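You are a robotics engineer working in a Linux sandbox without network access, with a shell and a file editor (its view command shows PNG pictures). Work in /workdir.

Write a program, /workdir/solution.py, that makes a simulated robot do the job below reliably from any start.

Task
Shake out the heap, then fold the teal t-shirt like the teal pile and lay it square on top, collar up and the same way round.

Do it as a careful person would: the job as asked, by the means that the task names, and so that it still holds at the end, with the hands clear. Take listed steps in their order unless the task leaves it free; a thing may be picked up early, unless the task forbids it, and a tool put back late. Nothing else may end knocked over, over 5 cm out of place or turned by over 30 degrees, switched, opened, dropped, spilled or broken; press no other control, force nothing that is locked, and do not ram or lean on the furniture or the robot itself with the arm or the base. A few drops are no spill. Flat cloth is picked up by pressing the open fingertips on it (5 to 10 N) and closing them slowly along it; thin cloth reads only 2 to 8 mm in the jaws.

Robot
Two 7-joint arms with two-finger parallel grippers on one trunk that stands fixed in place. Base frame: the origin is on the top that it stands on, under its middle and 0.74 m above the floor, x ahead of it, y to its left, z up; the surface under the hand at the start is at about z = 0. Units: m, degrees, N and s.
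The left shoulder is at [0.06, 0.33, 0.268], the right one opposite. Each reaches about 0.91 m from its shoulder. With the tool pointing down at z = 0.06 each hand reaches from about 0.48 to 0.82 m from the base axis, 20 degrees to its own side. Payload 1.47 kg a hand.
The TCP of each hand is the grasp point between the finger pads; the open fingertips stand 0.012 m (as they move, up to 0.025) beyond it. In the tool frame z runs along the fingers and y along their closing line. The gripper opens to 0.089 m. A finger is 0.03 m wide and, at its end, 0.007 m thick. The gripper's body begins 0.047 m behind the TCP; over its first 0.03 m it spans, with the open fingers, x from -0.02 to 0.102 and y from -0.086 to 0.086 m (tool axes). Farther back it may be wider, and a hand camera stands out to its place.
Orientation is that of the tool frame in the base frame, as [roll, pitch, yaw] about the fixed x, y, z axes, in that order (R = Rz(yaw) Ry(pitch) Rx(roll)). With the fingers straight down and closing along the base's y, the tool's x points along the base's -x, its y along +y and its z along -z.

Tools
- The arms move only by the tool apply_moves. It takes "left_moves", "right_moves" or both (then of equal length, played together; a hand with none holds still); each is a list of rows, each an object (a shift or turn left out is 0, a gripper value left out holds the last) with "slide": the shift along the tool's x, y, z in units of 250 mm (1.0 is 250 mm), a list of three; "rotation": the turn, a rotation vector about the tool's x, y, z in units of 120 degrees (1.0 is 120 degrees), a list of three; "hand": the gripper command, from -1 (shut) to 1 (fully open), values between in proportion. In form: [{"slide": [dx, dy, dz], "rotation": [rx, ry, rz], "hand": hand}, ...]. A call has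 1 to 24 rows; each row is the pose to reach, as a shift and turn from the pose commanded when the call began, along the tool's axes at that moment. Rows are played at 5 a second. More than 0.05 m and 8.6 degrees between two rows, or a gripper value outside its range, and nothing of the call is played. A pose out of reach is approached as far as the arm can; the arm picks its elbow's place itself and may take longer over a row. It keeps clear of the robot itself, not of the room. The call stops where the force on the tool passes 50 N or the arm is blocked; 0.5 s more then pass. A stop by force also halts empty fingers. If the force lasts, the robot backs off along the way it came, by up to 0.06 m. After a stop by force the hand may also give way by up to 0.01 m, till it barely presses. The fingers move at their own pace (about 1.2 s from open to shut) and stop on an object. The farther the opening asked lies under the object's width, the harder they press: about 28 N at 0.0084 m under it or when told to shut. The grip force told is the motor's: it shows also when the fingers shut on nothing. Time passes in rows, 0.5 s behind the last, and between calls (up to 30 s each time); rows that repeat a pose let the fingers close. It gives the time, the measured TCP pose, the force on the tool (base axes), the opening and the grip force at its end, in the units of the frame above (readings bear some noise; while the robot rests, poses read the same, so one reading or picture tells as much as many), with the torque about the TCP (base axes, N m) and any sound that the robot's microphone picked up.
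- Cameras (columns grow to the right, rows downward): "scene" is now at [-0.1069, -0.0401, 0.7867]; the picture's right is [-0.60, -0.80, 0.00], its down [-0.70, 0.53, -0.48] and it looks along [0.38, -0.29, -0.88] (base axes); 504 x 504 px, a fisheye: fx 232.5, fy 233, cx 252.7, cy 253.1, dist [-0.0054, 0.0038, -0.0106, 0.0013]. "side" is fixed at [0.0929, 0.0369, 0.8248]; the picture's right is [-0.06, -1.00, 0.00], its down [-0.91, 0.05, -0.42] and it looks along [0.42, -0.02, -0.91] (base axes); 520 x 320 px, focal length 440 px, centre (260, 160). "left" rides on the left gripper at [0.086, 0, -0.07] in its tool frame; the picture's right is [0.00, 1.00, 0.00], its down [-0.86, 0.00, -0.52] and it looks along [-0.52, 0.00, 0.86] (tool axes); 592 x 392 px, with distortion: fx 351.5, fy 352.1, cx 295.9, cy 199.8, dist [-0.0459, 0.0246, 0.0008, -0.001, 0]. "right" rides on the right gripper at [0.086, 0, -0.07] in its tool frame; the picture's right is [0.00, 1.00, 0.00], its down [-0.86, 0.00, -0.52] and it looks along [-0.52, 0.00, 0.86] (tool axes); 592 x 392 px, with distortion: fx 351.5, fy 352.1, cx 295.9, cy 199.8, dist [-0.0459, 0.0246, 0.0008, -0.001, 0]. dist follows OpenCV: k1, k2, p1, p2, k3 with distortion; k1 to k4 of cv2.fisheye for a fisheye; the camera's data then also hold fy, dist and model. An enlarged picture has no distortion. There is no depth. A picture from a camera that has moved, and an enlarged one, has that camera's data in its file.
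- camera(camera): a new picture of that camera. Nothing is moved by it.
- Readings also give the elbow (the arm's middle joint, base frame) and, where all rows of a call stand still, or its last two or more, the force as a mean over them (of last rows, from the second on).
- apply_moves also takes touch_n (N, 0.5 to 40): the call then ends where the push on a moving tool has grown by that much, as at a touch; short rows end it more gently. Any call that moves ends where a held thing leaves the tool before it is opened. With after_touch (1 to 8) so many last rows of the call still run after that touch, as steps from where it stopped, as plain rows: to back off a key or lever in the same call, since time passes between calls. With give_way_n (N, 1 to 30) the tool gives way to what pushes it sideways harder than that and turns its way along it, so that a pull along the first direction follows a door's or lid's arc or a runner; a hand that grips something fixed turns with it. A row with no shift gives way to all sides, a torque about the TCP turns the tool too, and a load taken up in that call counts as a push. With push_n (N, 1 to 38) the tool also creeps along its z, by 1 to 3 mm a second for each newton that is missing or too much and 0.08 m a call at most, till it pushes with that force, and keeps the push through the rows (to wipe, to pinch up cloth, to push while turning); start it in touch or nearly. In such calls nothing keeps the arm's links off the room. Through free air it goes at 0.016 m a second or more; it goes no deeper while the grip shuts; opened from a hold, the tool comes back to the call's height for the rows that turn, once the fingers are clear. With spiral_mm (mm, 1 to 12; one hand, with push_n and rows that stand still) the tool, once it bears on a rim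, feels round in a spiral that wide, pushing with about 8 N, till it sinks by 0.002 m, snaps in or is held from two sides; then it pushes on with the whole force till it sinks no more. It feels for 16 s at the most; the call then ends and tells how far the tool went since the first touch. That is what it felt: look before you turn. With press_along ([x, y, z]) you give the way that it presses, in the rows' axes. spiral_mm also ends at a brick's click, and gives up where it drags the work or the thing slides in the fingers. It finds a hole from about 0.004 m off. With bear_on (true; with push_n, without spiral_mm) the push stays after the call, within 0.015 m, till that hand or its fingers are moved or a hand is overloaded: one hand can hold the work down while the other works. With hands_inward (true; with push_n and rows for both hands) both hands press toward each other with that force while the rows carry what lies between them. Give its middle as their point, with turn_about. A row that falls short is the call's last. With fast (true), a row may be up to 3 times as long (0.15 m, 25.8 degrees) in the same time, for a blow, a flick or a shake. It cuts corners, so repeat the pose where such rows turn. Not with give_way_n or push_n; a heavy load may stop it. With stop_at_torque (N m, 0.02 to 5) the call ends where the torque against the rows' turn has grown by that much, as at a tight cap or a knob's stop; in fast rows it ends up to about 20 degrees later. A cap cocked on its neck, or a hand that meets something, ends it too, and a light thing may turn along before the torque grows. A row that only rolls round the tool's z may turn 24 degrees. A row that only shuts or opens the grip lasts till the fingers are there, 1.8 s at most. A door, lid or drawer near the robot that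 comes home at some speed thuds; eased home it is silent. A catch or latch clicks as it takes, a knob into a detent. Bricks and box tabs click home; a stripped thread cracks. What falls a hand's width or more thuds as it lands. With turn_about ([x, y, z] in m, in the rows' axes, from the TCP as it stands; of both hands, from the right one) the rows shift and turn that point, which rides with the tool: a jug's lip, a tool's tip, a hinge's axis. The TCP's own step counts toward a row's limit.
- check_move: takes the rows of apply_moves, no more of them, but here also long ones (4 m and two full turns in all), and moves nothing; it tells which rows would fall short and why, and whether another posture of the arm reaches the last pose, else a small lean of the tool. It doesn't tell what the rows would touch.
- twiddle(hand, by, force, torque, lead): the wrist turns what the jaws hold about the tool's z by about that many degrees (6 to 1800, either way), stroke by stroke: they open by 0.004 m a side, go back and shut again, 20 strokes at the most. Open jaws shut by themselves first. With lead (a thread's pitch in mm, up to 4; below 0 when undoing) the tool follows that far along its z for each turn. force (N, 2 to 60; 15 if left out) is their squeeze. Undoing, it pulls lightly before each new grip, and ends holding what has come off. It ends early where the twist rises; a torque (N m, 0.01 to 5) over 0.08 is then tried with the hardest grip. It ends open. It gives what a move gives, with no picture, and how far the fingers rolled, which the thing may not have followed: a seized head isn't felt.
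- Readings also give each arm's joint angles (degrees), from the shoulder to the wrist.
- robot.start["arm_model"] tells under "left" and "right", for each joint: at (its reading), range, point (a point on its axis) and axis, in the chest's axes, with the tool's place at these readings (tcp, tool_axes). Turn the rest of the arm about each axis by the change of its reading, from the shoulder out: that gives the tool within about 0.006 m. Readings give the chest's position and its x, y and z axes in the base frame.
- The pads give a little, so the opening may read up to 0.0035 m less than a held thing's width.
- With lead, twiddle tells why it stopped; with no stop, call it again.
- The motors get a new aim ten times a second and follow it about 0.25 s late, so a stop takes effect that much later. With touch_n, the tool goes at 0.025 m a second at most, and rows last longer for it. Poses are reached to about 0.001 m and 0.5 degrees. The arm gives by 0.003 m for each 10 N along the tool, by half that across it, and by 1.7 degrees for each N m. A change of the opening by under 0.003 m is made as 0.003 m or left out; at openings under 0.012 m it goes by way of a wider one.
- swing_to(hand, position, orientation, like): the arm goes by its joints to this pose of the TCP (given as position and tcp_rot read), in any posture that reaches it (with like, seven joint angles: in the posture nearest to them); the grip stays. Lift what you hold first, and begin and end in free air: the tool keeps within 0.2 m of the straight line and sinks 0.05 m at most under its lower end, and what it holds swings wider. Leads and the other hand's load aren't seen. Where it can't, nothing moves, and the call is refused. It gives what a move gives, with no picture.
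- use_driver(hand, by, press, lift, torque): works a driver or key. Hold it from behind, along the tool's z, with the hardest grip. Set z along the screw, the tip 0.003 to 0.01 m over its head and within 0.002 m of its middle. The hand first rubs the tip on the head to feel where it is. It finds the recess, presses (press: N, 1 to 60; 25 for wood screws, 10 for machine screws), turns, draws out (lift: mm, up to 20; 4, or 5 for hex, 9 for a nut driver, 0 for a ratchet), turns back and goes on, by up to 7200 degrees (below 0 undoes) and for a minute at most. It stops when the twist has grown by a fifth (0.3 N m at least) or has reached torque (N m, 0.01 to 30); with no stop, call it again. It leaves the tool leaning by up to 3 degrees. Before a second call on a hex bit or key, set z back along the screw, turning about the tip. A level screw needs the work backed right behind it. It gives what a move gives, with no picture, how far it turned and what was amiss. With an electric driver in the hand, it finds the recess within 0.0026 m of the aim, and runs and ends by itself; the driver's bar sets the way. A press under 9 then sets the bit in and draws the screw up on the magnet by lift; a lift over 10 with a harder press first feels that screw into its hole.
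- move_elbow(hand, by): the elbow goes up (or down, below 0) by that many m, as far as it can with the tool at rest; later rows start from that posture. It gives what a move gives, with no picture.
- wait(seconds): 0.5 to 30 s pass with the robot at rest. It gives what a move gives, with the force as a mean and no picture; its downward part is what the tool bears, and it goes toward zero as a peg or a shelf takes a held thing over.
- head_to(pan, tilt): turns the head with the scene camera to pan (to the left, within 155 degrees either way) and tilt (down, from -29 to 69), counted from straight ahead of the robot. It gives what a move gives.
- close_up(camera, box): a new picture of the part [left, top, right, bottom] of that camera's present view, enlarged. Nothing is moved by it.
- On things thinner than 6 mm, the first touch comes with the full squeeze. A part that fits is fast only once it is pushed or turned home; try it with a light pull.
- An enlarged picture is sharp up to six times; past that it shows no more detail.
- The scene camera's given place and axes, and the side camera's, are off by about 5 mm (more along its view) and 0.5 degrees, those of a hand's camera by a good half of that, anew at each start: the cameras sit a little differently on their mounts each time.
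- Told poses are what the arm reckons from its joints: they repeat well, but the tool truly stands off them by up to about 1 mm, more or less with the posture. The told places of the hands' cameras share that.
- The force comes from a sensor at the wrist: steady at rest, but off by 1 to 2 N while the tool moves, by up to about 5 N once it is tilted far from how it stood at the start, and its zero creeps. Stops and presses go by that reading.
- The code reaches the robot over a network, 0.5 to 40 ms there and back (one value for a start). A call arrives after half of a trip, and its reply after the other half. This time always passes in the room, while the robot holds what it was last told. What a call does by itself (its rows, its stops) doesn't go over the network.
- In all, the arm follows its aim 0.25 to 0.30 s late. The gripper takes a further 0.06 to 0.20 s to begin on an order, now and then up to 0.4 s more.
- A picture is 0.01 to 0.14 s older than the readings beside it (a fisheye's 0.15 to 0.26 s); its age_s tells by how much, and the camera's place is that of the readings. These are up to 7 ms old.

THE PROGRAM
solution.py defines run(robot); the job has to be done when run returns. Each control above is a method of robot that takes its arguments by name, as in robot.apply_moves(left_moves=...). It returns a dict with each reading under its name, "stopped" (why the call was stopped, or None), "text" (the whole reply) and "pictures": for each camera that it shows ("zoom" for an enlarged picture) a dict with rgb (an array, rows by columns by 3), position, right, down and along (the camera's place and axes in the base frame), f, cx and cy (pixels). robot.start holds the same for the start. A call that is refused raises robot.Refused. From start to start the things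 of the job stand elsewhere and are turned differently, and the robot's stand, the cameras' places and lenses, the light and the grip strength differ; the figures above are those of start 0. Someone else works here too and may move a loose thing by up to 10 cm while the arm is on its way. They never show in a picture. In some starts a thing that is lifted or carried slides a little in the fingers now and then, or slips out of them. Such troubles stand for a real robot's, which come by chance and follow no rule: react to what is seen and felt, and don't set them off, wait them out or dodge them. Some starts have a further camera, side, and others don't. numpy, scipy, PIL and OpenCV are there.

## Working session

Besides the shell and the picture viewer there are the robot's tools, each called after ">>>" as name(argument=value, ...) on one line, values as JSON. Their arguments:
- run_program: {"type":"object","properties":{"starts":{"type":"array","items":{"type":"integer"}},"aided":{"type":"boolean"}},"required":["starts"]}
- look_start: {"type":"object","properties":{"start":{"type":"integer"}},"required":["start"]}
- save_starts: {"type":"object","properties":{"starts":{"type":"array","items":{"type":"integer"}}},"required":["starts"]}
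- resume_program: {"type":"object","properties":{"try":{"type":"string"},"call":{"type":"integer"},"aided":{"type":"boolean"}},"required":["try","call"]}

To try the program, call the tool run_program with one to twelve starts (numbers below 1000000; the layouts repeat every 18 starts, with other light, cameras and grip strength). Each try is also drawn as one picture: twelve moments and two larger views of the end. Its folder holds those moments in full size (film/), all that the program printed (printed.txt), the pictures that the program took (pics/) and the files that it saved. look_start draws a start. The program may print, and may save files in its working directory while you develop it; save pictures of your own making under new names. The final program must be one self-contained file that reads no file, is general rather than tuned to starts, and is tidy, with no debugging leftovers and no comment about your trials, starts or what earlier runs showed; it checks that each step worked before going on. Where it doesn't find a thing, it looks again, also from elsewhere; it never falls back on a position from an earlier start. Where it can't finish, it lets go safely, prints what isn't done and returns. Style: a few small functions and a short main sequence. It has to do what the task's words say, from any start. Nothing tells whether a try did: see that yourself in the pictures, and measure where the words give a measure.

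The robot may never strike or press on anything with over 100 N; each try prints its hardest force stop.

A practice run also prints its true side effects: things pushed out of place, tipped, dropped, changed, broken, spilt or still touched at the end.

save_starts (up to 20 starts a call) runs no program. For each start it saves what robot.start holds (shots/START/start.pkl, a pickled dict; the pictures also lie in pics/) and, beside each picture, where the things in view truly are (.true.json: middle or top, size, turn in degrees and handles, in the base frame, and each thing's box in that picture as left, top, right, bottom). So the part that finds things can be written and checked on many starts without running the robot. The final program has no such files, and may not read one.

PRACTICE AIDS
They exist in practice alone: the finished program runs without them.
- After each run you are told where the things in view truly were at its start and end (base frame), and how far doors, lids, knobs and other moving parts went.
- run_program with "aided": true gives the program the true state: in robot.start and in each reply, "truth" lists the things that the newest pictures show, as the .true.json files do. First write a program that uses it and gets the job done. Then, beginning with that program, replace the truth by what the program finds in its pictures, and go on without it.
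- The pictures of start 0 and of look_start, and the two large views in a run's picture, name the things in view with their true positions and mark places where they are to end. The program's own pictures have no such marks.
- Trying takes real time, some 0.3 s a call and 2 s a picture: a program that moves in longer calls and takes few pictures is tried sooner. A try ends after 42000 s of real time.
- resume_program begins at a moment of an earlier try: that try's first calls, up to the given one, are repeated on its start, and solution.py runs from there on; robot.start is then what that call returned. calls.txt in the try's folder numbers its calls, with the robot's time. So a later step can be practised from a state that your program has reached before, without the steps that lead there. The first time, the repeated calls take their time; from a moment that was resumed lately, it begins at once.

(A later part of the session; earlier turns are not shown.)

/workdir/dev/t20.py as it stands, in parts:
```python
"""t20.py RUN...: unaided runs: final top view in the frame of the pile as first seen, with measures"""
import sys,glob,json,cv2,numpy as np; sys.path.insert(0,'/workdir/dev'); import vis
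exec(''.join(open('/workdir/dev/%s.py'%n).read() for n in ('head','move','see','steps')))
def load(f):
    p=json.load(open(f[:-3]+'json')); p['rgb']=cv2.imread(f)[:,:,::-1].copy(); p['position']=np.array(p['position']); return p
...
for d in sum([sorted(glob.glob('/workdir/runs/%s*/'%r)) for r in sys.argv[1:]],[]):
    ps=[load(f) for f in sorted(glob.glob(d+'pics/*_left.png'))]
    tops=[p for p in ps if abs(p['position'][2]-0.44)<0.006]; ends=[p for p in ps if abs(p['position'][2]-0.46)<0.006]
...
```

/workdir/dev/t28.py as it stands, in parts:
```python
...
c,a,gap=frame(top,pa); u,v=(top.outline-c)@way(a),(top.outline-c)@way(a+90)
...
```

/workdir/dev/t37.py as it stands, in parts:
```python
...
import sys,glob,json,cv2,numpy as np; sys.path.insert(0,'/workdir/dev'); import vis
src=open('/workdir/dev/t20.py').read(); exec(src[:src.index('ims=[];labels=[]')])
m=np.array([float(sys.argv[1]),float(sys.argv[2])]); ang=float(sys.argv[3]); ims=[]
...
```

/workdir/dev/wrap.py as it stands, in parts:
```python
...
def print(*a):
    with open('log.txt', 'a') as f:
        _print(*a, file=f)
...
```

>>> run_program(starts=[0,1,2,3,4,5,6,7,8,9,10,11], aided=true)

```text
start 0: the program ran to its end; ended at 187 s after 105 calls; force stops 0; side effects: none; picture: runs/038_start0/film.png
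truly, at the start (base frame, m): teal t-shirt middle [0.441, -0.067, 0.032], its own corners (two of the hem, then the upper outer ends) [[0.445, -0.146, 0.001], [0.436, -0.074, 0.001], [0.539, -0.018, 0.001], [0.364, -0.122, 0.001]], the middle of its top edge [0.463, 0.017, 0.005], 21% lying open; folded teal t-shirt middle [0.304, 0.184, 0.031], turned -110.0 degrees; folded teal t-shirt middle [0.303, 0.191, 0.01], turned -113.0 degrees; laundry tray middle [0.619, 0.245, 0.03], turned -90.0 degrees; storm peg middle [0.42, 0.37, 0.008], turned -100.0 degrees; storm peg middle [0.36, 0.37, 0.008], turned -82.0 degrees; peg tin middle [0.25, 0.37, 0.02], turned -90.0 degrees
truly, at the end (base frame, m): teal t-shirt middle [0.301, 0.188, 0.058], its own corners (two of the hem, then the upper outer ends) [[0.399, 0.205, 0.05], [0.335, 0.143, 0.046], [0.333, 0.146, 0.05], [0.361, 0.19, 0.047]], the middle of its top edge [0.408, 0.135, 0.041], 29% lying open; folded orange shorts middle [0.329, -0.624, 0.024], turned -89.0 degrees; storm peg middle [0.36, 0.37, 0.008], turned -82.0 degrees; folded orange shorts middle [0.31, -0.627, 0.008], turned -91.0 degrees; peg tin middle [0.25, 0.37, 0.02], turned -90.0 degrees; storm peg middle [0.42, 0.37, 0.008], turned -100.0 degrees; folded teal t-shirt middle [0.304, 0.184, 0.031], turned -110.0 degrees; folded teal t-shirt middle [0.303, 0.191, 0.01], turned -113.0 degrees; orange shorts middle [0.614, -0.599, 0.038], its own corners (two of the hem, then the upper outer ends) [[0.568, -0.589, 0.005], [0.577, -0.719, 0.005], [0.682, -0.717, 0.01], [0.707, -0.569, 0.006]], the middle of its top edge [0.634, -0.675, 0.005], 18% lying open; laundry tray middle [0.62, -0.62, 0.03], turned -90.0 degrees; laundry tray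 middle [0.619, 0.245, 0.03], turned -90.0 degrees
The shirt lies folded on the pile.
END neck [0.112, -0.013, 0.041] corners [[0.094, -0.109, 0.049], [0.106, 0.075, 0.068], [-0.103, 0.087, 0.053], [-0.108, -0.082, 0.053]] own [[0.08, 0.05, 0.05], [0.041, -0.031, 0.046], [0.038, -0.028, 0.05], [0.049, 0.023, 0.047]] 0.084

start 1: the program ran to its end; ended at 183 s after 105 calls; force stops 0; side effects: none; picture: runs/038_start1/film.png
truly, at the start (base frame, m): teal t-shirt middle [0.441, 0.033, 0.032], its own corners (two of the hem, then the upper outer ends) [[0.445, -0.046, 0.001], [0.436, 0.026, 0.001], [0.539, 0.082, 0.001], [0.364, -0.022, 0.001]], the middle of its top edge [0.463, 0.117, 0.005], 21% lying open; folded teal t-shirt middle [0.319, 0.274, 0.031], turned -91.0 degrees; folded teal t-shirt middle [0.318, 0.276, 0.01], turned -93.0 degrees; storm peg middle [0.36, 0.47, 0.008], turned -82.0 degrees; storm peg middle [0.42, 0.47, 0.008], turned -100.0 degrees; peg tin middle [0.25, 0.47, 0.02], turned -90.0 degrees; laundry tray middle [0.597, 0.339, 0.03], turned -88.0 degrees
truly, at the end (base frame, m): teal t-shirt middle [0.313, 0.28, 0.055], its own corners (two of the hem, then the upper outer ends) [[0.406, 0.355, 0.047], [0.404, 0.224, 0.047], [0.35, 0.262, 0.056], [0.342, 0.275, 0.05]], the middle of its top edge [0.425, 0.28, 0.043], 28% lying open; folded orange shorts middle [0.329, -0.524, 0.024], turned -89.0 degrees; folded orange shorts middle [0.31, -0.527, 0.008], turned -91.0 degrees; storm peg middle [0.36, 0.47, 0.008], turned -82.0 degrees; peg tin middle [0.25, 0.47, 0.02], turned -90.0 degrees; folded teal t-shirt middle [0.319, 0.274, 0.031], turned -90.0 degrees; storm peg middle [0.42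, 0.47, 0.008], turned -100.0 degrees; folded teal t-shirt middle [0.318, 0.276, 0.01], turned -93.0 degrees; orange shorts middle [0.614, -0.499, 0.038], its own corners (two of the hem, then the upper outer ends) [[0.568, -0.489, 0.005], [0.577, -0.619, 0.005], [0.682, -0.617, 0.01], [0.707, -0.469, 0.006]], the middle of its top edge [0.634, -0.575, 0.005], 18% lying open; laundry tray middle [0.597, 0.339, 0.03], turned -88.0 degrees; laundry tray middle [0.62, -0.52, 0.03], turned -90.0 degrees
Not done: the shirt is on the pile, but it sticks out by 2.0 cm
END neck [0.104, 0.005, 0.043] corners [[-0.107, -0.08, 0.057], [0.1, -0.078, 0.07], [0.091, 0.103, 0.058], [-0.111, 0.084, 0.062]] own [[0.085, 0.08, 0.047], [0.083, -0.051, 0.047], [0.029, -0.013, 0.056], [0.021, 0.0, 0.05]] 0.079

start 2: the program ran to its end; ended at 190 s after 105 calls; force stops 0; side effects: none; picture: runs/038_start2/film.png
truly, at the start (base frame, m): teal t-shirt middle [0.441, -0.067, 0.032], its own corners (two of the hem, then the upper outer ends) [[0.445, -0.146, 0.001], [0.436, -0.074, 0.001], [0.539, -0.018, 0.001], [0.364, -0.122, 0.001]], the middle of its top edge [0.463, 0.017, 0.005], 21% lying open; folded teal t-shirt middle [0.328, 0.176, 0.031], turned -85.0 degrees; folded teal t-shirt middle [0.328, 0.182, 0.01], turned -87.0 degrees; storm peg middle [0.36, 0.37, 0.008], turned -82.0 degrees; storm peg middle [0.42, 0.37, 0.008], turned -100.0 degrees; laundry tray middle [0.62, 0.26, 0.03], turned -90.0 degrees
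truly, at the end (base frame, m): teal t-shirt middle [0.32, 0.176, 0.056], its own corners (two of the hem, then the upper outer ends) [[0.409, 0.224, 0.046], [0.383, 0.125, 0.058], [0.386, 0.159, 0.058], [0.372, 0.193, 0.047]], the middle of its top edge [0.435, 0.189, 0.043], 28% lying open; folded orange shorts middle [0.329, -0.624, 0.024], turned -89.0 degrees; folded orange shorts middle [0.31, -0.627, 0.008], turned -91.0 degrees; storm peg middle [0.36, 0.37, 0.008], turned -82.0 degrees; peg tin middle [0.25, 0.37, 0.02], turned -90.0 degrees; storm peg middle [0.42, 0.37, 0.008], turned -100.0 degrees; folded teal t-shirt middle [0.328, 0.176, 0.031], turned -85.0 degrees; folded teal t-shirt middle [0.328, 0.182, 0.01], turned -87.0 degrees; orange shorts middle [0.614, -0.599, 0.038], its own corners (two of the hem, then the upper outer ends) [[0.568, -0.589, 0.005], [0.577, -0.719, 0.005], [0.682, -0.717, 0.01], [0.707, -0.569, 0.006]], the middle of its top edge [0.634, -0.675, 0.005], 18% lying open; laundry tray middle [0.62, -0.62, 0.03], turned -90.0 degrees; laundry tray middle [0.62, 0.26, 0.03], turned -90.0 degrees
The shirt lies folded on the pile.
END neck [0.104, 0.0, 0.043] corners [[-0.11, -0.084, 0.048], [0.102, -0.068, 0.067], [0.091, 0.095, 0.054], [-0.115, 0.072, 0.064]] own [[0.081, 0.037, 0.046], [0.047, -0.059, 0.058], [0.053, -0.026, 0.058], [0.042, 0.009, 0.047]] 0.084

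start 3: the program ran to its end; ended at 172 s after 103 calls; force stops 0; side effects: none; picture: runs/038_start3/film.png
truly, at the start (base frame, m): teal t-shirt middle [0.459, -0.073, 0.032], its own corners (two of the hem, then the upper outer ends) [[0.455, 0.006, 0.001], [0.464, -0.066, 0.001], [0.361, -0.123, 0.001], [0.536, -0.018, 0.001]], the middle of its top edge [0.437, -0.157, 0.005], 20% lying open; folded teal t-shirt middle [0.306, 0.182, 0.031], turned -103.0 degrees; folded teal t-shirt middle [0.304, 0.184, 0.01], turned -105.0 degrees; laundry tray middle [0.61, 0.212, 0.03], turned -91.0 degrees; storm peg middle [0.42, 0.37, 0.008], turned -100.0 degrees; storm peg middle [0.36, 0.37, 0.008], turned -82.0 degrees; peg tin middle [0.25, 0.37, 0.02], turned -90.0 degrees
truly, at the end (base frame, m): teal t-shirt middle [0.305, 0.183, 0.057], its own corners (two of the hem, then the upper outer ends) [[0.397, 0.211, 0.046], [0.363, 0.152, 0.048], [0.343, 0.148, 0.06], [0.368, 0.185, 0.047]], the middle of its top edge [0.418, 0.146, 0.04], 29% lying open; folded orange shorts middle [0.329, -0.624, 0.024], turned -89.0 degrees; storm peg middle [0.36, 0.37, 0.008], turned -82.0 degrees; folded orange shorts middle [0.309, -0.627, 0.008], turned -91.0 degrees; peg tin middle [0.25, 0.37, 0.02], turned -90.0 degrees; storm peg middle [0.42, 0.37, 0.008], turned -100.0 degrees; folded teal t-shirt middle [0.306, 0.182, 0.031], turned -103.0 degrees; folded teal t-shirt middle [0.304, 0.184, 0.01], turned -105.0 degrees; orange shorts middle [0.613, -0.6, 0.038], its own corners (two of the hem, then the upper outer ends) [[0.568, -0.589, 0.005], [0.577, -0.719, 0.005], [0.681, -0.718, 0.01], [0.707, -0.57, 0.006]], the middle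 of its top edge [0.634, -0.675, 0.005], 18% lying open; laundry tray middle [0.62, -0.62, 0.03], turned -90.0 degrees
The shirt lies folded on the pile.
END neck [0.114, -0.012, 0.04] corners [[0.105, -0.098, 0.055], [0.109, 0.083, 0.055], [-0.107, 0.079, 0.054], [-0.103, -0.085, 0.05]] own [[0.079, 0.047, 0.046], [0.059, -0.018, 0.048], [0.041, -0.026, 0.06], [0.057, 0.015, 0.047]] 0.081

start 4: the program ran to its end; ended at 181 s after 105 calls; force stops 0; side effects: none; picture: runs/038_start4/film.png
truly, at the start (base frame, m): teal t-shirt middle [0.441, -0.067, 0.032], its own corners (two of the hem, then the upper outer ends) [[0.445, -0.146, 0.001], [0.436, -0.074, 0.001], [0.539, -0.018, 0.001], [0.364, -0.122, 0.001]], the middle of its top edge [0.463, 0.017, 0.005], 21% lying open; folded teal t-shirt middle [0.325, 0.172, 0.031], turned -97.0 degrees; folded teal t-shirt middle [0.323, 0.169, 0.01], turned -100.0 degrees; laundry tray middle [0.61, 0.237, 0.03], turned -92.0 degrees; storm peg middle [0.36, 0.37, 0.008], turned -82.0 degrees; storm peg middle [0.42, 0.37, 0.008], turned -100.0 degrees
truly, at the end (base frame, m): teal t-shirt middle [0.315, 0.17, 0.056], its own corners (two of the hem, then the upper outer ends) [[0.419, 0.199, 0.047], [0.381, 0.124, 0.061], [0.351, 0.154, 0.068], [0.346, 0.139, 0.056]], the middle of its top edge [0.424, 0.161, 0.044], 26% lying open; folded orange shorts middle [0.329, -0.624, 0.024], turned -89.0 degrees; storm peg middle [0.36, 0.37, 0.008], turned -82.0 degrees; folded orange shorts middle [0.309, -0.627, 0.008], turned -91.0 degrees; peg tin middle [0.25, 0.37, 0.02], turned -90.0 degrees; storm peg middle [0.42, 0.37, 0.008], turned -100.0 degrees; folded teal t-shirt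 middle [0.325, 0.172, 0.031], turned -97.0 degrees; folded teal t-shirt middle [0.323, 0.169, 0.01], turned -100.0 degrees; orange shorts middle [0.613, -0.6, 0.038], its own corners (two of the hem, then the upper outer ends) [[0.568, -0.589, 0.005], [0.577, -0.719, 0.005], [0.681, -0.718, 0.01], [0.707, -0.57, 0.006]], the middle of its top edge [0.634, -0.675, 0.005], 18% lying open; laundry tray middle [0.62, -0.62, 0.03], turned -90.0 degrees; laundry tray middle [0.61, 0.237, 0.03], turned -92.0 degrees
The shirt lies folded on the pile.
END neck [0.098, 0.0, 0.044] corners [[0.098, -0.082, 0.054], [0.095, 0.087, 0.06], [-0.104, 0.086, 0.064], [-0.108, -0.084, 0.053]] own [[0.089, 0.038, 0.047], [0.059, -0.041, 0.061], [0.026, -0.014, 0.068], [0.023, -0.03, 0.056]] 0.082

start 5: the program ran to its end; ended at 188 s after 104 calls; force stops 0; side effects: none; picture: runs/038_start5/film.png
truly, at the start (base frame, m): teal t-shirt middle [0.441, -0.067, 0.032], its own corners (two of the hem, then the upper outer ends) [[0.445, -0.146, 0.001], [0.436, -0.074, 0.001], [0.539, -0.018, 0.001], [0.364, -0.122, 0.001]], the middle of its top edge [0.463, 0.017, 0.005], 21% lying open; folded teal t-shirt middle [0.288, 0.194, 0.031], turned -97.0 degrees; folded teal t-shirt middle [0.287, 0.191, 0.01], turned -100.0 degrees; laundry tray middle [0.61, 0.256, 0.03], turned -89.0 degrees; storm peg middle [0.36, 0.37, 0.008], turned -82.0 degrees; storm peg middle [0.42, 0.37, 0.008], turned -100.0 degrees; peg tin middle [0.25, 0.37, 0.02], turned -90.0 degrees
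truly, at the end (base frame, m): teal t-shirt middle [0.273, 0.192, 0.056], its own corners (two of the hem, then the upper outer ends) [[0.368, 0.221, 0.047], [0.339, 0.151, 0.059], [0.32, 0.152, 0.067], [0.316, 0.174, 0.051]], the middle of its top edge [0.386, 0.181, 0.043], 27% lying open; folded orange shorts middle [0.329, -0.624, 0.024], turned -89.0 degrees; storm peg middle [0.36, 0.37, 0.008], turned -82.0 degrees; folded orange shorts middle [0.31, -0.627, 0.008], turned -91.0 degrees; peg tin middle [0.25, 0.37, 0.02], turned -90.0 degrees; storm peg middle [0.42, 0.37, 0.008], turned -100.0 degrees; folded teal t-shirt middle [0.288, 0.194, 0.031], turned -97.0 degrees; folded teal t-shirt middle [0.287, 0.191, 0.01], turned -100.0 degrees; orange shorts middle [0.614, -0.599, 0.038], its own corners (two of the hem, then the upper outer ends) [[0.568, -0.589, 0.005], [0.577, -0.719, 0.005], [0.682, -0.717, 0.01], [0.707, -0.569, 0.006]], the middle of its top edge [0.634, -0.675, 0.005], 18% lying open; laundry tray middle [0.62, -0.62, 0.03], turned -90.0 degrees; laundry tray middle [0.61, 0.256, 0.03], turned -89.0 degrees
The shirt lies folded on the pile.
END neck [0.099, -0.004, 0.043] corners [[0.097, -0.09, 0.05], [0.098, 0.082, 0.057], [-0.111, 0.08, 0.068], [-0.109, -0.088, 0.059]] own [[0.077, 0.034, 0.047], [0.055, -0.039, 0.059], [0.036, -0.04, 0.067], [0.03, -0.018, 0.051]] 0.08

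start 6: the program ran to its end; ended at 182 s after 105 calls; force stops 0; side effects: none; picture: runs/038_start6/film.png
truly, at the start (base frame, m): teal t-shirt middle [0.391, -0.017, 0.032], its own corners (two of the hem, then the upper outer ends) [[0.395, -0.096, 0.001], [0.386, -0.024, 0.001], [0.489, 0.032, 0.001], [0.314, -0.072, 0.001]], the middle of its top edge [0.413, 0.067, 0.005], 21% lying open; folded teal t-shirt middle [0.293, 0.237, 0.031], turned -76.0 degrees; folded teal t-shirt middle [0.292, 0.246, 0.01], turned -78.0 degrees; laundry tray middle [0.57, 0.31, 0.03], turned -90.0 degrees; storm peg middle [0.37, 0.42, 0.008], turned -100.0 degrees; storm peg middle [0.31, 0.42, 0.008], turned -82.0 degrees
truly, at the end (base frame, m): teal t-shirt middle [0.285, 0.229, 0.055], its own corners (two of the hem, then the upper outer ends) [[0.36, 0.289, 0.057], [0.384, 0.188, 0.048], [0.346, 0.219, 0.052], [0.347, 0.249, 0.047]], the middle of its top edge [0.395, 0.25, 0.043], 28% lying open; folded orange shorts middle [0.279, -0.574, 0.024], turned -89.0 degrees; storm peg middle [0.31, 0.42, 0.008], turned -82.0 degrees; storm peg middle [0.37, 0.42, 0.008], turned -100.0 degrees; folded orange shorts middle [0.259, -0.577, 0.008], turned -91.0 degrees; peg tin middle [0.2, 0.42, 0.02], turned -90.0 degrees; folded teal t-shirt middle [0.293, 0.237, 0.031], turned -76.0 degrees; folded teal t-shirt middle [0.292, 0.246, 0.01], turned -78.0 degrees; orange shorts middle [0.563, -0.55, 0.038], its own corners (two of the hem, then the upper outer ends) [[0.518, -0.539, 0.005], [0.527, -0.669, 0.005], [0.631, -0.668, 0.01], [0.657, -0.52, 0.006]], the middle of its top edge [0.584, -0.625, 0.005], 18% lying open; laundry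 tray middle [0.57, -0.57, 0.03], turned -90.0 degrees; laundry tray middle [0.57, 0.31, 0.03], turned -90.0 degrees
The shirt lies folded on the pile.
END neck [0.101, -0.015, 0.043] corners [[-0.114, -0.088, 0.062], [0.086, -0.109, 0.055], [0.099, 0.082, 0.064], [-0.108, 0.081, 0.059]] own [[0.077, 0.032, 0.057], [0.074, -0.071, 0.048], [0.045, -0.031, 0.052], [0.054, -0.003, 0.047]] 0.078

start 7: the program ran to its end; ended at 175 s after 105 calls; force stops 0; side effects: none; picture: runs/038_start7/film.png
truly, at the start (base frame, m): teal t-shirt middle [0.441, 0.033, 0.032], its own corners (two of the hem, then the upper outer ends) [[0.445, -0.046, 0.001], [0.436, 0.026, 0.001], [0.539, 0.082, 0.001], [0.364, -0.022, 0.001]], the middle of its top edge [0.463, 0.117, 0.005], 21% lying open; folded teal t-shirt middle [0.284, 0.28, 0.031], turned -94.0 degrees; folded teal t-shirt middle [0.283, 0.279, 0.01], turned -97.0 degrees; storm peg middle [0.36, 0.47, 0.008], turned -82.0 degrees; peg tin middle [0.25, 0.47, 0.02], turned -90.0 degrees
truly, at the end (base frame, m): teal t-shirt middle [0.274, 0.274, 0.055], its own corners (two of the hem, then the upper outer ends) [[0.344, 0.304, 0.062], [0.349, 0.239, 0.059], [0.311, 0.247, 0.057], [0.314, 0.296, 0.055]], the middle of its top edge [0.384, 0.249, 0.043], 29% lying open; folded orange shorts middle [0.329, -0.524, 0.024], turned -89.0 degrees; folded orange shorts middle [0.309, -0.527, 0.008], turned -91.0 degrees; storm peg middle [0.36, 0.47, 0.008], turned -82.0 degrees; peg tin middle [0.25, 0.47, 0.02], turned -90.0 degrees; folded teal t-shirt middle [0.284, 0.28, 0.031], turned -94.0 degrees; storm peg middle [0.42, 0.47, 0.008], turned -100.0 degrees; folded teal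 t-shirt middle [0.283, 0.279, 0.01], turned -97.0 degrees; orange shorts middle [0.613, -0.5, 0.038], its own corners (two of the hem, then the upper outer ends) [[0.568, -0.489, 0.005], [0.577, -0.619, 0.005], [0.681, -0.618, 0.01], [0.707, -0.47, 0.006]], the middle of its top edge [0.634, -0.575, 0.005], 18% lying open; laundry tray middle [0.6, 0.337, 0.03], turned -88.0 degrees; laundry tray middle [0.62, -0.52, 0.03], turned -90.0 degrees
Not done: the shirt is on the pile, but it sticks out by 2.2 cm
END neck [0.099, -0.025, 0.043] corners [[0.086, -0.114, 0.047], [0.097, 0.077, 0.056], [-0.107, 0.087, 0.064], [-0.116, -0.084, 0.057]] own [[0.056, 0.027, 0.062], [0.065, -0.037, 0.059], [0.026, -0.032, 0.057], [0.026, 0.017, 0.055]] 0.078

start 8: the program ran to its end; ended at 187 s after 105 calls; force stops 0; side effects: none; picture: runs/038_start8/film.png
truly, at the start (base frame, m): teal t-shirt middle [0.441, -0.067, 0.032], its own corners (two of the hem, then the upper outer ends) [[0.445, -0.146, 0.001], [0.436, -0.074, 0.001], [0.539, -0.018, 0.001], [0.364, -0.122, 0.001]], the middle of its top edge [0.463, 0.017, 0.005], 21% lying open; folded teal t-shirt middle [0.302, 0.167, 0.031], turned -69.0 degrees; folded teal t-shirt middle [0.3, 0.171, 0.01], turned -71.0 degrees; laundry tray middle [0.603, 0.247, 0.03], turned -93.0 degrees; folded orange shorts middle [0.329, -0.624, 0.024], turned -89.0 degrees; storm peg middle [0.36, 0.37, 0.008], turned -82.0 degrees; storm peg middle [0.42, 0.37, 0.008], turned -100.0 degrees; folded orange shorts middle [0.309, -0.627, 0.008], turned -91.0 degrees
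truly, at the end (base frame, m): teal t-shirt middle [0.291, 0.164, 0.057], its own corners (two of the hem, then the upper outer ends) [[0.346, 0.229, 0.05], [0.382, 0.166, 0.055], [0.336, 0.146, 0.07], [0.332, 0.19, 0.056]], the middle of its top edge [0.4, 0.186, 0.043], 29% lying open; folded orange shorts middle [0.329, -0.624, 0.024], turned -89.0 degrees; storm peg middle [0.36, 0.37, 0.008], turned -82.0 degrees; folded orange shorts middle [0.309, -0.627, 0.008], turned -91.0 degrees; peg tin middle [0.25, 0.37, 0.02], turned -90.0 degrees; storm peg middle [0.42, 0.37, 0.008], turned -100.0 degrees; folded teal t-shirt middle [0.302, 0.167, 0.031], turned -69.0 degrees; folded teal t-shirt middle [0.3, 0.171, 0.01], turned -71.0 degrees; orange shorts middle [0.613, -0.6, 0.038], its own corners (two of the hem, then the upper outer ends) [[0.568, -0.589, 0.005], [0.577, -0.719, 0.005], [0.681, -0.718, 0.01], [0.707, -0.57, 0.006]], the middle of its top edge [0.634, -0.675, 0.005], 18% lying open; laundry tray middle [0.62, -0.62, 0.03], turned -90.0 degrees; laundry tray middle [0.603, 0.247, 0.03], turned -93.0 degrees
The shirt lies folded on the pile.
END neck [0.096, -0.021, 0.043] corners [[-0.108, -0.088, 0.05], [0.089, -0.103, 0.051], [0.097, 0.076, 0.05], [-0.11, 0.092, 0.059]] own [[0.063, 0.039, 0.05], [0.072, -0.033, 0.055], [0.022, -0.034, 0.07], [0.035, 0.008, 0.056]] 0.084

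start 9: the program ran to its end; ended at 182 s after 104 calls; force stops 0; side effects: none; picture: runs/038_start9/film.png
truly, at the start (base frame, m): teal t-shirt middle [0.441, -0.067, 0.032], its own corners (two of the hem, then the upper outer ends) [[0.445, -0.146, 0.001], [0.436, -0.074, 0.001], [0.539, -0.018, 0.001], [0.364, -0.122, 0.001]], the middle of its top edge [0.463, 0.017, 0.005], 21% lying open; folded teal t-shirt middle [0.326, 0.198, 0.031], turned -89.0 degrees; folded teal t-shirt middle [0.325, 0.201, 0.01], turned -92.0 degrees; laundry tray middle [0.593, 0.233, 0.03], turned -88.0 degrees; storm peg middle [0.36, 0.37, 0.008], turned -82.0 degrees; storm peg middle [0.42, 0.37, 0.008], turned -100.0 degrees; peg tin middle [0.25, 0.37, 0.02], turned -90.0 degrees
truly, at the end (base frame, m): teal t-shirt middle [0.319, 0.194, 0.058], its own corners (two of the hem, then the upper outer ends) [[0.398, 0.228, 0.046], [0.377, 0.137, 0.06], [0.373, 0.171, 0.053], [0.379, 0.218, 0.056]], the middle of its top edge [0.435, 0.188, 0.043], 29% lying open; folded orange shorts middle [0.329, -0.624, 0.024], turned -89.0 degrees; storm peg middle [0.36, 0.37, 0.008], turned -82.0 degrees; folded orange shorts middle [0.309, -0.627, 0.008], turned -91.0 degrees; peg tin middle [0.25, 0.37, 0.02], turned -90.0 degrees; storm peg middle [0.42, 0.37, 0.008], turned -100.0 degrees; folded teal t-shirt middle [0.326, 0.198, 0.031], turned -89.0 degrees; folded teal t-shirt middle [0.325, 0.201, 0.01], turned -92.0 degrees; orange shorts middle [0.613, -0.6, 0.038], its own corners (two of the hem, then the upper outer ends) [[0.568, -0.589, 0.005], [0.577, -0.719, 0.005], [0.681, -0.718, 0.01], [0.707, -0.57, 0.006]], the middle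 of its top edge [0.634, -0.675, 0.005], 18% lying open; laundry tray middle [0.62, -0.62, 0.03], turned -90.0 degrees; laundry tray middle [0.593, 0.233, 0.03], turned -88.0 degrees
The shirt lies folded on the pile.
END neck [0.108, -0.013, 0.043] corners [[0.098, -0.101, 0.05], [0.106, 0.084, 0.052], [-0.106, 0.08, 0.053], [-0.107, -0.086, 0.055]] own [[0.072, 0.027, 0.046], [0.049, -0.063, 0.06], [0.046, -0.029, 0.053], [0.053, 0.018, 0.056]] 0.08

start 10: the program ran to its end; ended at 183 s after 104 calls; force stops 0; side effects: none; picture: runs/038_start10/film.png
truly, at the start (base frame, m): teal t-shirt middle [0.441, -0.067, 0.032], its own corners (two of the hem, then the upper outer ends) [[0.445, -0.146, 0.001], [0.436, -0.074, 0.001], [0.539, -0.018, 0.001], [0.364, -0.122, 0.001]], the middle of its top edge [0.463, 0.017, 0.005], 21% lying open; folded teal t-shirt middle [0.344, 0.176, 0.031], turned -83.0 degrees; folded teal t-shirt middle [0.344, 0.184, 0.01], turned -85.0 degrees; laundry tray middle [0.615, 0.244, 0.03], turned -91.0 degrees; storm peg middle [0.42, 0.37, 0.008], turned -100.0 degrees; storm peg middle [0.36, 0.37, 0.008], turned -82.0 degrees; orange shorts middle [0.613, -0.6, 0.038], its own corners (two of the hem, then the upper outer ends) [[0.568, -0.589, 0.005], [0.577, -0.719, 0.005], [0.681, -0.718, 0.01], [0.707, -0.57, 0.006]], the middle of its top edge [0.634, -0.675, 0.005], 18% lying open; peg tin middle [0.25, 0.37, 0.02], turned -90.0 degrees; laundry tray middle [0.62, -0.62, 0.03], turned -90.0 degrees; folded orange shorts middle [0.329, -0.624, 0.024], turned -89.0 degrees; folded orange shorts middle [0.309, -0.627, 0.008], turned -91.0 degrees
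truly, at the end (base frame, m): teal t-shirt middle [0.333, 0.176, 0.058], its own corners (two of the hem, then the upper outer ends) [[0.415, 0.223, 0.049], [0.392, 0.135, 0.065], [0.378, 0.147, 0.069], [0.382, 0.194, 0.055]], the middle of its top edge [0.439, 0.183, 0.043], 27% lying open; folded orange shorts middle [0.329, -0.624, 0.024], turned -89.0 degrees; storm peg middle [0.36, 0.37, 0.008], turned -82.0 degrees; folded orange shorts middle [0.309, -0.627, 0.008], turned -91.0 degrees; peg tin middle [0.25, 0.37, 0.02], turned -90.0 degrees; storm peg middle [0.42, 0.37, 0.008], turned -100.0 degrees; folded teal t-shirt middle [0.344, 0.176, 0.031], turned -83.0 degrees; folded teal t-shirt middle [0.344, 0.184, 0.01], turned -85.0 degrees; orange shorts middle [0.613, -0.6, 0.038], its own corners (two of the hem, then the upper outer ends) [[0.568, -0.589, 0.005], [0.577, -0.719, 0.005], [0.681, -0.718, 0.01], [0.707, -0.57, 0.006]], the middle of its top edge [0.634, -0.675, 0.005], 18% lying open; laundry tray middle [0.62, -0.62, 0.03], turned -90.0 degrees; laundry tray middle [0.615, 0.244, 0.03], turned -91.0 degrees
The shirt lies folded on the pile.
END neck [0.09, -0.008, 0.043] corners [[-0.115, -0.078, 0.053], [0.087, -0.091, 0.048], [0.091, 0.087, 0.059], [-0.111, 0.082, 0.061]] own [[0.073, 0.035, 0.049], [0.037, -0.049, 0.065], [0.025, -0.035, 0.069], [0.036, 0.011, 0.055]] 0.087

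start 11: the program ran to its end; ended at 181 s after 103 calls; force stops 0; side effects: none; picture: runs/038_start11/film.png
truly, at the start (base frame, m): teal t-shirt middle [0.459, -0.073, 0.032], its own corners (two of the hem, then the upper outer ends) [[0.455, 0.006, 0.001], [0.464, -0.066, 0.001], [0.361, -0.123, 0.001], [0.536, -0.018, 0.001]], the middle of its top edge [0.437, -0.157, 0.005], 20% lying open; folded teal t-shirt middle [0.324, 0.196, 0.031], turned -103.0 degrees; folded teal t-shirt middle [0.323, 0.197, 0.01], turned -106.0 degrees; laundry tray middle [0.607, 0.254, 0.03], turned -89.0 degrees; storm peg middle [0.42, 0.37, 0.008], turned -100.0 degrees; storm peg middle [0.36, 0.37, 0.008], turned -82.0 degrees; peg tin middle [0.25, 0.37, 0.02], turned -90.0 degrees
truly, at the end (base frame, m): teal t-shirt middle [0.317, 0.195, 0.056], its own corners (two of the hem, then the upper outer ends) [[0.413, 0.231, 0.05], [0.384, 0.107, 0.045], [0.364, 0.183, 0.061], [0.369, 0.21, 0.054]], the middle of its top edge [0.416, 0.155, 0.043], 30% lying open; folded orange shorts middle [0.329, -0.624, 0.024], turned -89.0 degrees; storm peg middle [0.36, 0.37, 0.008], turned -82.0 degrees; folded orange shorts middle [0.309, -0.627, 0.008], turned -91.0 degrees; peg tin middle [0.25, 0.37, 0.02], turned -90.0 degrees; storm peg middle [0.42, 0.37, 0.008], turned -100.0 degrees; folded teal t-shirt middle [0.324, 0.196, 0.031], turned -103.0 degrees; folded teal t-shirt middle [0.323, 0.197, 0.01], turned -106.0 degrees; orange shorts middle [0.613, -0.6, 0.038], its own corners (two of the hem, then the upper outer ends) [[0.568, -0.589, 0.005], [0.577, -0.719, 0.005], [0.681, -0.718, 0.01], [0.707, -0.57, 0.006]], the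 middle of its top edge [0.634, -0.675, 0.005], 18% lying open; laundry tray middle [0.62, -0.62, 0.03], turned -90.0 degrees; laundry tray middle [0.607, 0.254, 0.03], turned -89.0 degrees
Not done: the shirt is on the pile, but it sticks out by 2.6 cm
END neck [0.098, -0.019, 0.043] corners [[0.09, -0.117, 0.056], [0.086, 0.107, 0.051], [-0.103, 0.092, 0.058], [-0.115, -0.087, 0.057]] own [[0.078, 0.055, 0.05], [0.078, -0.073, 0.045], [0.041, -0.003, 0.061], [0.04, 0.024, 0.054]] 0.078
```

```bash
cd /workdir; cat > dev/t40.py <<'EOF'
"""t40.py RUN...: final top views of logging runs or plain runs in the frame of the pile, with measures"""
import sys,glob,json,pickle,cv2,numpy as np; sys.path.insert(0,'/workdir/dev'); import vis
src=open('/workdir/dev/t20.py').read()
src=src.replace("ps=[load(f) for f in sorted(glob.glob(d+'pics/*_left.png'))]","ps=[load(f) for f in sorted(glob.glob(d+'pics/*_left.png'))] or [pickle.load(open(f,'rb'))[0] for f in sorted(glob.glob(d+'*_left.pkl'))]")
exec(src)
EOF
python dev/t40.py 038; grep -h "push_n" runs/038_start*/log.txt | awk '{print $1}' | sort | uniq -c | tr '\n' ' '
```

```text
038_start0 pile 215x179 u +121/-113 v far +92/-104 near +88/-83 box 232x196 turn -0.6 fill 0.87 print +0 -5
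038_start1 pile 214x176 u +119/-117 v far +108/-90 near +88/-80 box 230x200 turn +3.3 fill 0.86 print -0 +6
038_start10 pile 214x176 u +112/-112 v far +91/-90 near +82/-81 box 223x180 turn -0.5 fill 0.90 print -2 -2
038_start11 pile 214x177 u +115/-116 v far +103/-115 near +89/-92 box 226x218 turn -2.8 fill 0.85 print -1 -10
038_start2 pile 215x178 u +116/-112 v far +96/-92 near +88/-78 box 228x189 turn +0.1 fill 0.90 print -2 +9
038_start3 pile 210x175 u +124/-106 v far +94/-96 near +82/-82 box 229x189 turn -2.1 fill 0.88 print +7 -3
038_start4 pile 216x183 u +117/-112 v far +83/-97 near +78/-87 box 230x180 turn +1.5 fill 0.89 print -2 +4
038_start5 pile 215x177 u +114/-117 v far +84/-92 near +82/-86 box 231x175 turn -0.2 fill 0.92 print -4 -3
038_start6 pile 214x177 u +113/-119 v far +90/-108 near +83/-87 box 232x196 turn -2.5 fill 0.87 print -3 -4
038_start7 pile 212x182 u +114/-115 v far +81/-116 near +82/-93 box 228x195 turn -1.5 fill 0.89 print -3 -10
038_start8 pile 213x177 u +113/-114 v far +94/-99 near +91/-83 box 230x191 turn -3.0 fill 0.88 print -5 -5
038_start9 pile 214x178 u +125/-115 v far +87/-102 near +82/-87 box 235x188 turn -3.3 fill 0.90 print +3 -3
     12 #24       2 #42      10 #43       2 #57       3 #58       7 #59       2 #70       3 #71       7 #72       2 #84       3 #85       7 #86 
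```

View /workdir/tmp/v.png

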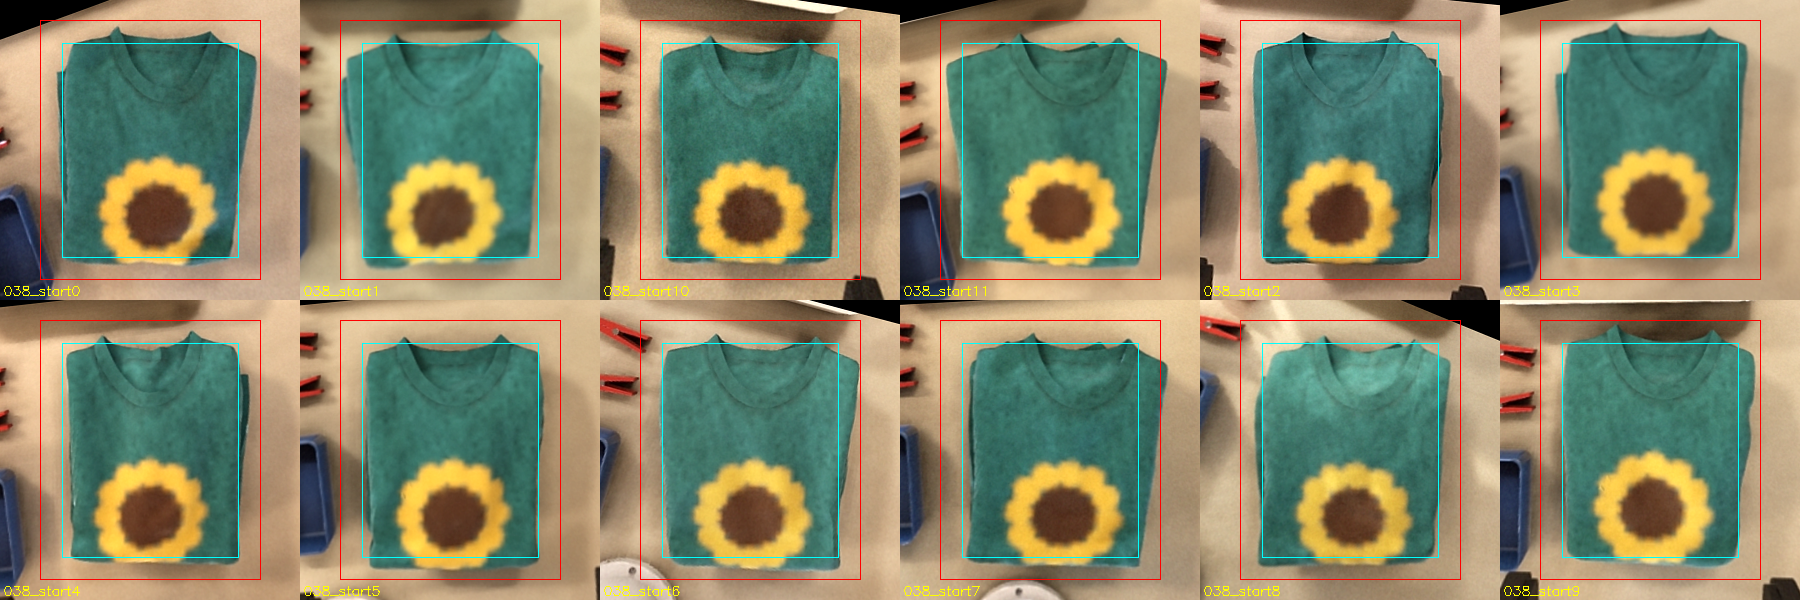

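```bash
cd /workdir; cat > dev/t41.py <<'EOF'
"""t41.py GLOB...: statistics of the END lines of logging runs"""
import sys,glob,re,numpy as np
for g in sys.argv[1:]:
    T=[]
    for d in sorted(sum([glob.glob('/workdir/runs/'+x+'/') for x in g.split('+')],[])):
        L=[l for l in open(d+'log.txt') if l.startswith('END ')]
        if not L: continue
        m=re.match(r'END neck (\[.*?\]) corners (\[\[.*?\]\]) own (\[\[.*?\]\]) (.*)',L[0]); n,c,o,z=[np.array(eval(x)) for x in m.groups()]
        far=c[c[:,0]>0]; near=c[c[:,0]<0]
        if len(far)!=2: continue
        row=1000*np.array([n[0],n[1],far[:,1].max(),far[:,1].min(),np.ptp(far[:,1]),near[:,1].max(),near[:,1].min(),np.ptp(near[:,1]),near[:,0].mean(),o[0,1],o[1,1],o[0,1]-o[1,1],o[2,1],o[3,1],z])
        T.append(row); print('%-14s'%d[14:-1],' '.join('%5.0f'%x for x in row))
    print(' '*14,' '.join('%5s'%x for x in 'necku neckv farL farR farW nearL nearR nearW foldu hemL hemR hemW sl1 sl2 top'.split()))
    print('%-14s'%'mean',' '.join('%5.0f'%x for x in np.mean(T,0))); print('%-14s'%'sd',' '.join('%5.0f'%x for x in np.std(T,0,ddof=1))); print()
EOF
python dev/t41.py '031_start*' '038_start[02468]+038_start10' '038_start[13579]+038_start11'; python dev/t28.py 038; python dev/t28.py 033 | tail -3;  python dev/t28.py 032 | tail -3
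```

```text
031_start0       110     3    88   -79   167    82   -78   160  -104    45    -7    52   -30     8    78
031_start1       106    -8    88   -87   175    82   -82   164  -108    41   -37    78   -17    30    81
031_start15      112    -9    86   -83   169    78   -84   162  -104    47   -34    81   -33    11    84
031_start3       112   -23    68  -109   177    84   -82   166  -109    52   -27    79    -3    25    84
031_start6       116    -4    73   -86   159    83   -73   156  -106    44   -46    90   -16    11    80
031_start8       114    -6    89   -86   175    70   -86   156  -110    58   -24    82   -37     3    79
               necku neckv  farL  farR  farW nearL nearR nearW foldu  hemL  hemR  hemW   sl1   sl2   top
mean             112    -8    82   -88   170    80   -81   161  -107    48   -29    77   -23    15    81
sd                 3     9     9    11     7     5     5     4     2     6    13    13    13    10     3

038_start0       112   -13    75  -109   184    87   -82   169  -106    50   -31    81   -28    23    84
038_start10       90    -8    87   -91   178    82   -78   160  -113    35   -49    84   -35    11    87
038_start2       104     0    95   -68   163    72   -84   156  -112    37   -59    96   -26     9    84
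038_start4        98     0    87   -82   169    86   -84   170  -106    38   -41    79   -14   -30    82
038_start6       101   -15    82  -109   191    81   -88   169  -111    32   -71   103   -31    -3    78
038_start8        96   -21    76  -103   179    92   -88   180  -109    39   -33    72   -34     8    84
               necku neckv  farL  farR  farW nearL nearR nearW foldu  hemL  hemR  hemW   sl1   sl2   top
mean             100   -10    84   -94   177    83   -84   167  -110    38   -47    86   -28     3    83
sd                 7     8     8    16    10     7     4     8     3     6    16    12     8    18     3

038_start1       104     5   103   -78   181    84   -80   164  -109    80   -51   131   -13     0    79
038_start11       98   -19   107  -117   224    92   -87   179  -109    55   -73   128    -3    24    78
038_start3       114   -12    83   -98   181    79   -85   164  -105    47   -18    65   -26    15    81
038_start5        99    -4    82   -90   172    80   -88   168  -110    34   -39    73   -40   -18    80
038_start7        99   -25    77  -114   191    87   -84   171  -112    27   -37    64   -32    17    78
038_start9       108   -13    84  -101   185    80   -86   166  -106    27   -63    90   -29    18    80
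               necku neckv  farL  farR  farW nearL nearR nearW foldu  hemL  hemR  hemW   sl1   sl2   top
mean             104   -11    89  -100   189    84   -85   169  -108    45   -47    92   -24     9    79
sd                 6    11    12    15    18     5     3     6     2    20    20    31    13    16     1

038_start0        one +84 +78 | strip sh +88/-91 mid +89/-83 fold +90/-74 gap 100 hem +105/-61 | final sh +100/-96 mid +98/-91 fold +92/-77 gap 87 off +116 -9 turn -1.3
038_start1        one +80 +74 | strip sh +82/-87 mid +83/-87 fold +83/-84 gap 104 hem +90/-86 | final sh +102/-96 mid +99/-95 fold +78/-88 gap 98 off +114 +6 turn -0.5
038_start10       one +84 +80 | strip sh +85/-87 mid +85/-82 fold +87/-73 gap 102 hem +101/-74 | final sh +93/-86 mid +90/-87 fold +82/-81 gap 91 off +110 -4 turn -1.3
038_start11       one +87 +84 | strip sh +97/-92 mid +98/-86 fold +99/-78 gap 101 hem +109/-73 | final sh +120/-99 mid +113/-93 fold +98/-81 gap 98 off +111 -18 turn -2.5
038_start2        one +80 +72 | strip sh +86/-85 mid +85/-85 fold +82/-79 gap 112 hem +79/-85 | final sh +92/-96 mid +89/-98 fold +76/-89 gap 90 off +114 +2 turn -2.9
038_start3        one +82 +78 | strip sh +88/-94 mid +88/-89 fold +87/-79 gap 105 hem +104/-67 | final sh +102/-86 mid +99/-83 fold +85/-80 gap 95 off +120 -11 turn -2.6
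038_start4        one +78 +72 | strip sh +79/-87 mid +78/-85 fold +78/-81 gap 104 hem +83/-79 | final sh +81/-99 mid +78/-97 fold +78/-87 gap 90 off +113 +5 turn -0.3
038_start5        one +83 +78 | strip sh +82/-89 mid +81/-84 fold +84/-76 gap 101 hem +94/-73 | final sh +86/-89 mid +86/-89 fold +81/-85 gap 97 off +110 -3 turn -0.3
038_start6        one +83 +75 | strip sh +83/-87 mid +83/-90 fold +86/-81 gap 102 hem +93/-79 | final sh +100/-95 mid +99/-92 fold +83/-88 gap 100 off +111 -15 turn -4.4
038_start7        one +84 +80 | strip sh +90/-87 mid +91/-84 fold +91/-79 gap 100 hem +97/-83 | final sh +101/-94 mid +99/-90 fold +92/-81 gap 87 off +110 -19 turn -3.7
038_start8        one +87 +79 | strip sh +92/-90 mid +92/-87 fold +92/-78 gap 104 hem +98/-80 | final sh +100/-86 mid +103/-83 fold +91/-82 gap 85 off +109 -14 turn -3.8
038_start9        one +85 +75 | strip sh +90/-94 mid +91/-89 fold +90/-82 gap 101 hem +92/-77 | final sh +95/-92 mid +95/-92 fold +83/-86 gap 96 off +120 -13 turn -3.4
[83, 77, 87, -89, 87, -86, 87, -79, 103, 95, -76, 98, -93, 96, -91, 85, -84, 93, 113, -8, -2]
[3, 3, 5, 3, 5, 2, 5, 3, 3, 9, 7, 9, 5, 9, 4, 7, 4, 5, 4, 8, 1]
pile itself sh +87/-90 mid +86/-91 fold +83/-83 gap 92 off 106
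[79, 76, 84, -84, 84, -82, 84, -77, 104, 90, -76, 96, -93, 95, -94, 82, -84, 95, 118, -4, -2]
[3, 3, 4, 3, 4, 2, 5, 3, 4, 10, 10, 8, 7, 7, 6, 6, 3, 6, 4, 7, 2]
pile itself sh +86/-90 mid +87/-89 fold +84/-83 gap 92 off 106
[80, 75, 83, -86, 83, -83, 84, -78, 102, 88, -78, 97, -94, 95, -94, 84, -86, 95, 113, -3, -1]
[2, 2, 4, 4, 4, 4, 3, 3, 3, 6, 6, 6, 5, 6, 5, 5, 3, 4, 3, 10, 3]
pile itself sh +87/-90 mid +88/-90 fold +87/-83 gap 92 off 106
```

```bash
cd /workdir; cat dev/t31.py; python dev/t31.py 031 032 033 038 2>&1 | tail -70
```

```text
"""t31.py: what in the strip predicts the collar's final sideways offset"""
import sys,glob,json,pickle,cv2,numpy as np; sys.path.insert(0,'/workdir/dev'); import vis
src=open('/workdir/dev/t28.py').read(); exec(src[:src.index('cols=[];T=[]')])
class Pl: width,length=0.18,0.218
SK={'020':90,'021':93,'027':93,'028':93,'029':91,'030':92,'031':92,'032':92}; EX={0:4,3:-4,8:0,1:-3,5:3,13:0}
rows=[]
for d in sum([sorted(glob.glob('/workdir/runs/%s*/'%r)) for r in sys.argv[1:]],[]):
    run=d[14:17]; heads,tops,ends=pics(d)
    if not ends:
        ends=[p for p in [load(f) for f in sorted(glob.glob(d+'pics/*_left.png'))] if p['position'][2]>0.42][2:]
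    if not ends or len(heads)<3: print(d,'skip'); continue
    sk=SK[run]+(EX[int(d[23:-1])] if run=='028' else 0)
    xy=tops[1]['position'][:2]-(0.11,0); top=nearest(tops[1],0.038,xy); m,sides,pa=top.box(); m=np.array(m); pa+=90*max(range(4),key=lambda k:way(pa+90*k)@(m-top.motif))
    f=nearest(ends[0],0.06,xy); c,a,gap=frame(f,pa); off=1000*(c-m)@way(pa+90); turn=(a-pa+180)%360-180; poff=1000*(f.motif-top.motif)@way(pa+90)
    g=[g for g in View(heads[2]).garments() if g.area>0.055][0]; b=find_body(g,Pl)
    if b is None: print(d,'no body'); continue
    mid=b.middle_at(g.motif@b.along-0.06); ax=heading(b.middle_at(b.u.max()-0.05)-mid); line=ax+sk-90
    pk=[b.peak(g.outline,g.motif+s*0.05*b.across) for s in (1,-1)]
    if run>='030': line=heading(sum(pk)/2-g.motif)+0.5; sk=90+(line-ax+90)%180-90
    rel=lambda x:(x-line+90)%180-90
    peaks=rel(heading(pk[0]-pk[1])-90); hem=rel(heading(b.corner(1)-b.corner(-1))-90); cp=rel(heading(sum(pk)/2-g.motif)); low=rel(heading(mid-b.middle_at(b.u.min()+0.04)))
    pts=GRID[cv2.medianBlur((g.view.yellow&g.mask).astype(np.uint8),3)>0].astype(np.float32); pts=pts[np.linalg.norm(pts-g.motif,axis=1)<0.08]
    q=(pts-g.motif)@np.array([way(line),way(line+90)]).T*1000
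    M=cv2.moments(cv2.convexHull(q.astype(np.float32))); sh=np.degrees(M['mu11']/M['mu02']); asp=np.sqrt(M['mu02']/M['mu20'])
    rows.append([off,turn,poff,sk-90,peaks,hem,cp,low,sh,asp]); run>='030' and print(d[14:-1].ljust(16),' '.join('%+6.1f'%x for x in rows[-1][:-1]),'%.2f'%asp)
R=np.array(rows); names='off turn poff skew peaks hem colprint lowaxis shear aspect'.split()
print(names); print(np.round(R.mean(0),1)); print(np.round(R.std(0),1)); print(np.round(np.corrcoef(R.T)[:2],2))
import itertools
res=[]
for k in (1,2,3):
    for cs in itertools.combinations(range(3,10),k):
        A=np.c_[R[:,cs],np.ones(len(R))]; w=np.linalg.lstsq(A,R[:,0],rcond=None)[0]; H=np.diag(A@np.linalg.pinv(A))
        res.append((np.sqrt(np.mean(((R[:,0]-A@w)/(1-H))**2)),[names[i] for i in cs],np.round(w,2)))
for r in sorted(res,key=lambda r:r[0])[:8]+[r for r in res if len(r[1])==1]: print('%.1f'%r[0],r[1],r[2])
031_start0         +6.8   +1.5   +1.9   +1.2   +2.2   +0.7   -0.5   -1.1   -9.6 0.94
031_start1         -7.5   -1.7   -3.9   +1.8   +1.3   +0.1   -0.5   -1.3   -8.1 0.93
031_start15        -7.9   -0.3   -7.2   +2.3   +2.9   -0.7   -0.5   -1.6   -8.5 0.89
031_start3        -22.4   -4.4   -9.5   +5.8   -1.6   -2.7   -0.5   -3.2   -9.8 0.93
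031_start6         -5.9   -2.6   +0.1   +2.1   +2.2   +1.4   -0.5   -0.6   -9.6 0.87
031_start8         -6.1   -0.4   -7.6   +0.9   +0.9   +1.0   -0.5   -2.7  -10.7 0.89
032_start500004   +14.8   +0.9  +12.2   +2.4   -0.3   +1.4   -0.5   -1.6  -11.0 0.96
032_start500005    +5.5   +0.8   +2.8   +0.7   +0.4   +1.8   -0.5   +1.0   -7.2 0.86
032_start500006    -1.8   +1.4   -6.1   +2.2   +3.7   +1.1   -0.5   -1.7   -8.1 0.82
032_start500007    +1.0   +0.0   +0.7   +3.6   -0.3   -1.0   -0.5   -2.5   -9.2 0.95
032_start500008    -2.9   -1.6   +1.9   +1.3   +1.2   +3.2   -0.5   -1.1   -9.0 0.89
032_start500009   -11.3   -4.6   +2.3   -0.2   +2.3   +0.1   -0.5   +1.2   -6.7 0.92
032_start500010    -0.3   +2.1   -7.7   +2.4   +1.1   -3.2   -0.5   -0.4   -6.6 0.88
032_start500011   -19.6   -4.5   -8.2   +0.6   +3.2   +0.2   -0.5   -0.4   -3.1 0.90
032_start500012   -12.7   -2.0   -8.4   +2.4   +1.9   -1.4   -0.5   -2.8   -8.5 0.90
032_start500013   -10.5   -5.3   +4.2   +1.3   -0.1   -2.8   -0.5   +0.1   -5.6 0.90
032_start500014   +10.6   +2.1   +0.8   +3.8   +0.3   -0.4   -0.5   -1.3   -9.4 0.90
032_start500015    -5.7   -1.2   -2.0   +1.4   +2.5   +0.2   -0.5   -2.1   -4.1 0.91
Traceback (most recent call last):
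  File "/workdir/dev/t31.py", line 12, in <module>
    sk=SK[run]+(EX[int(d[23:-1])] if run=='028' else 0)
       ~~^^^^^
KeyError: '033'
```

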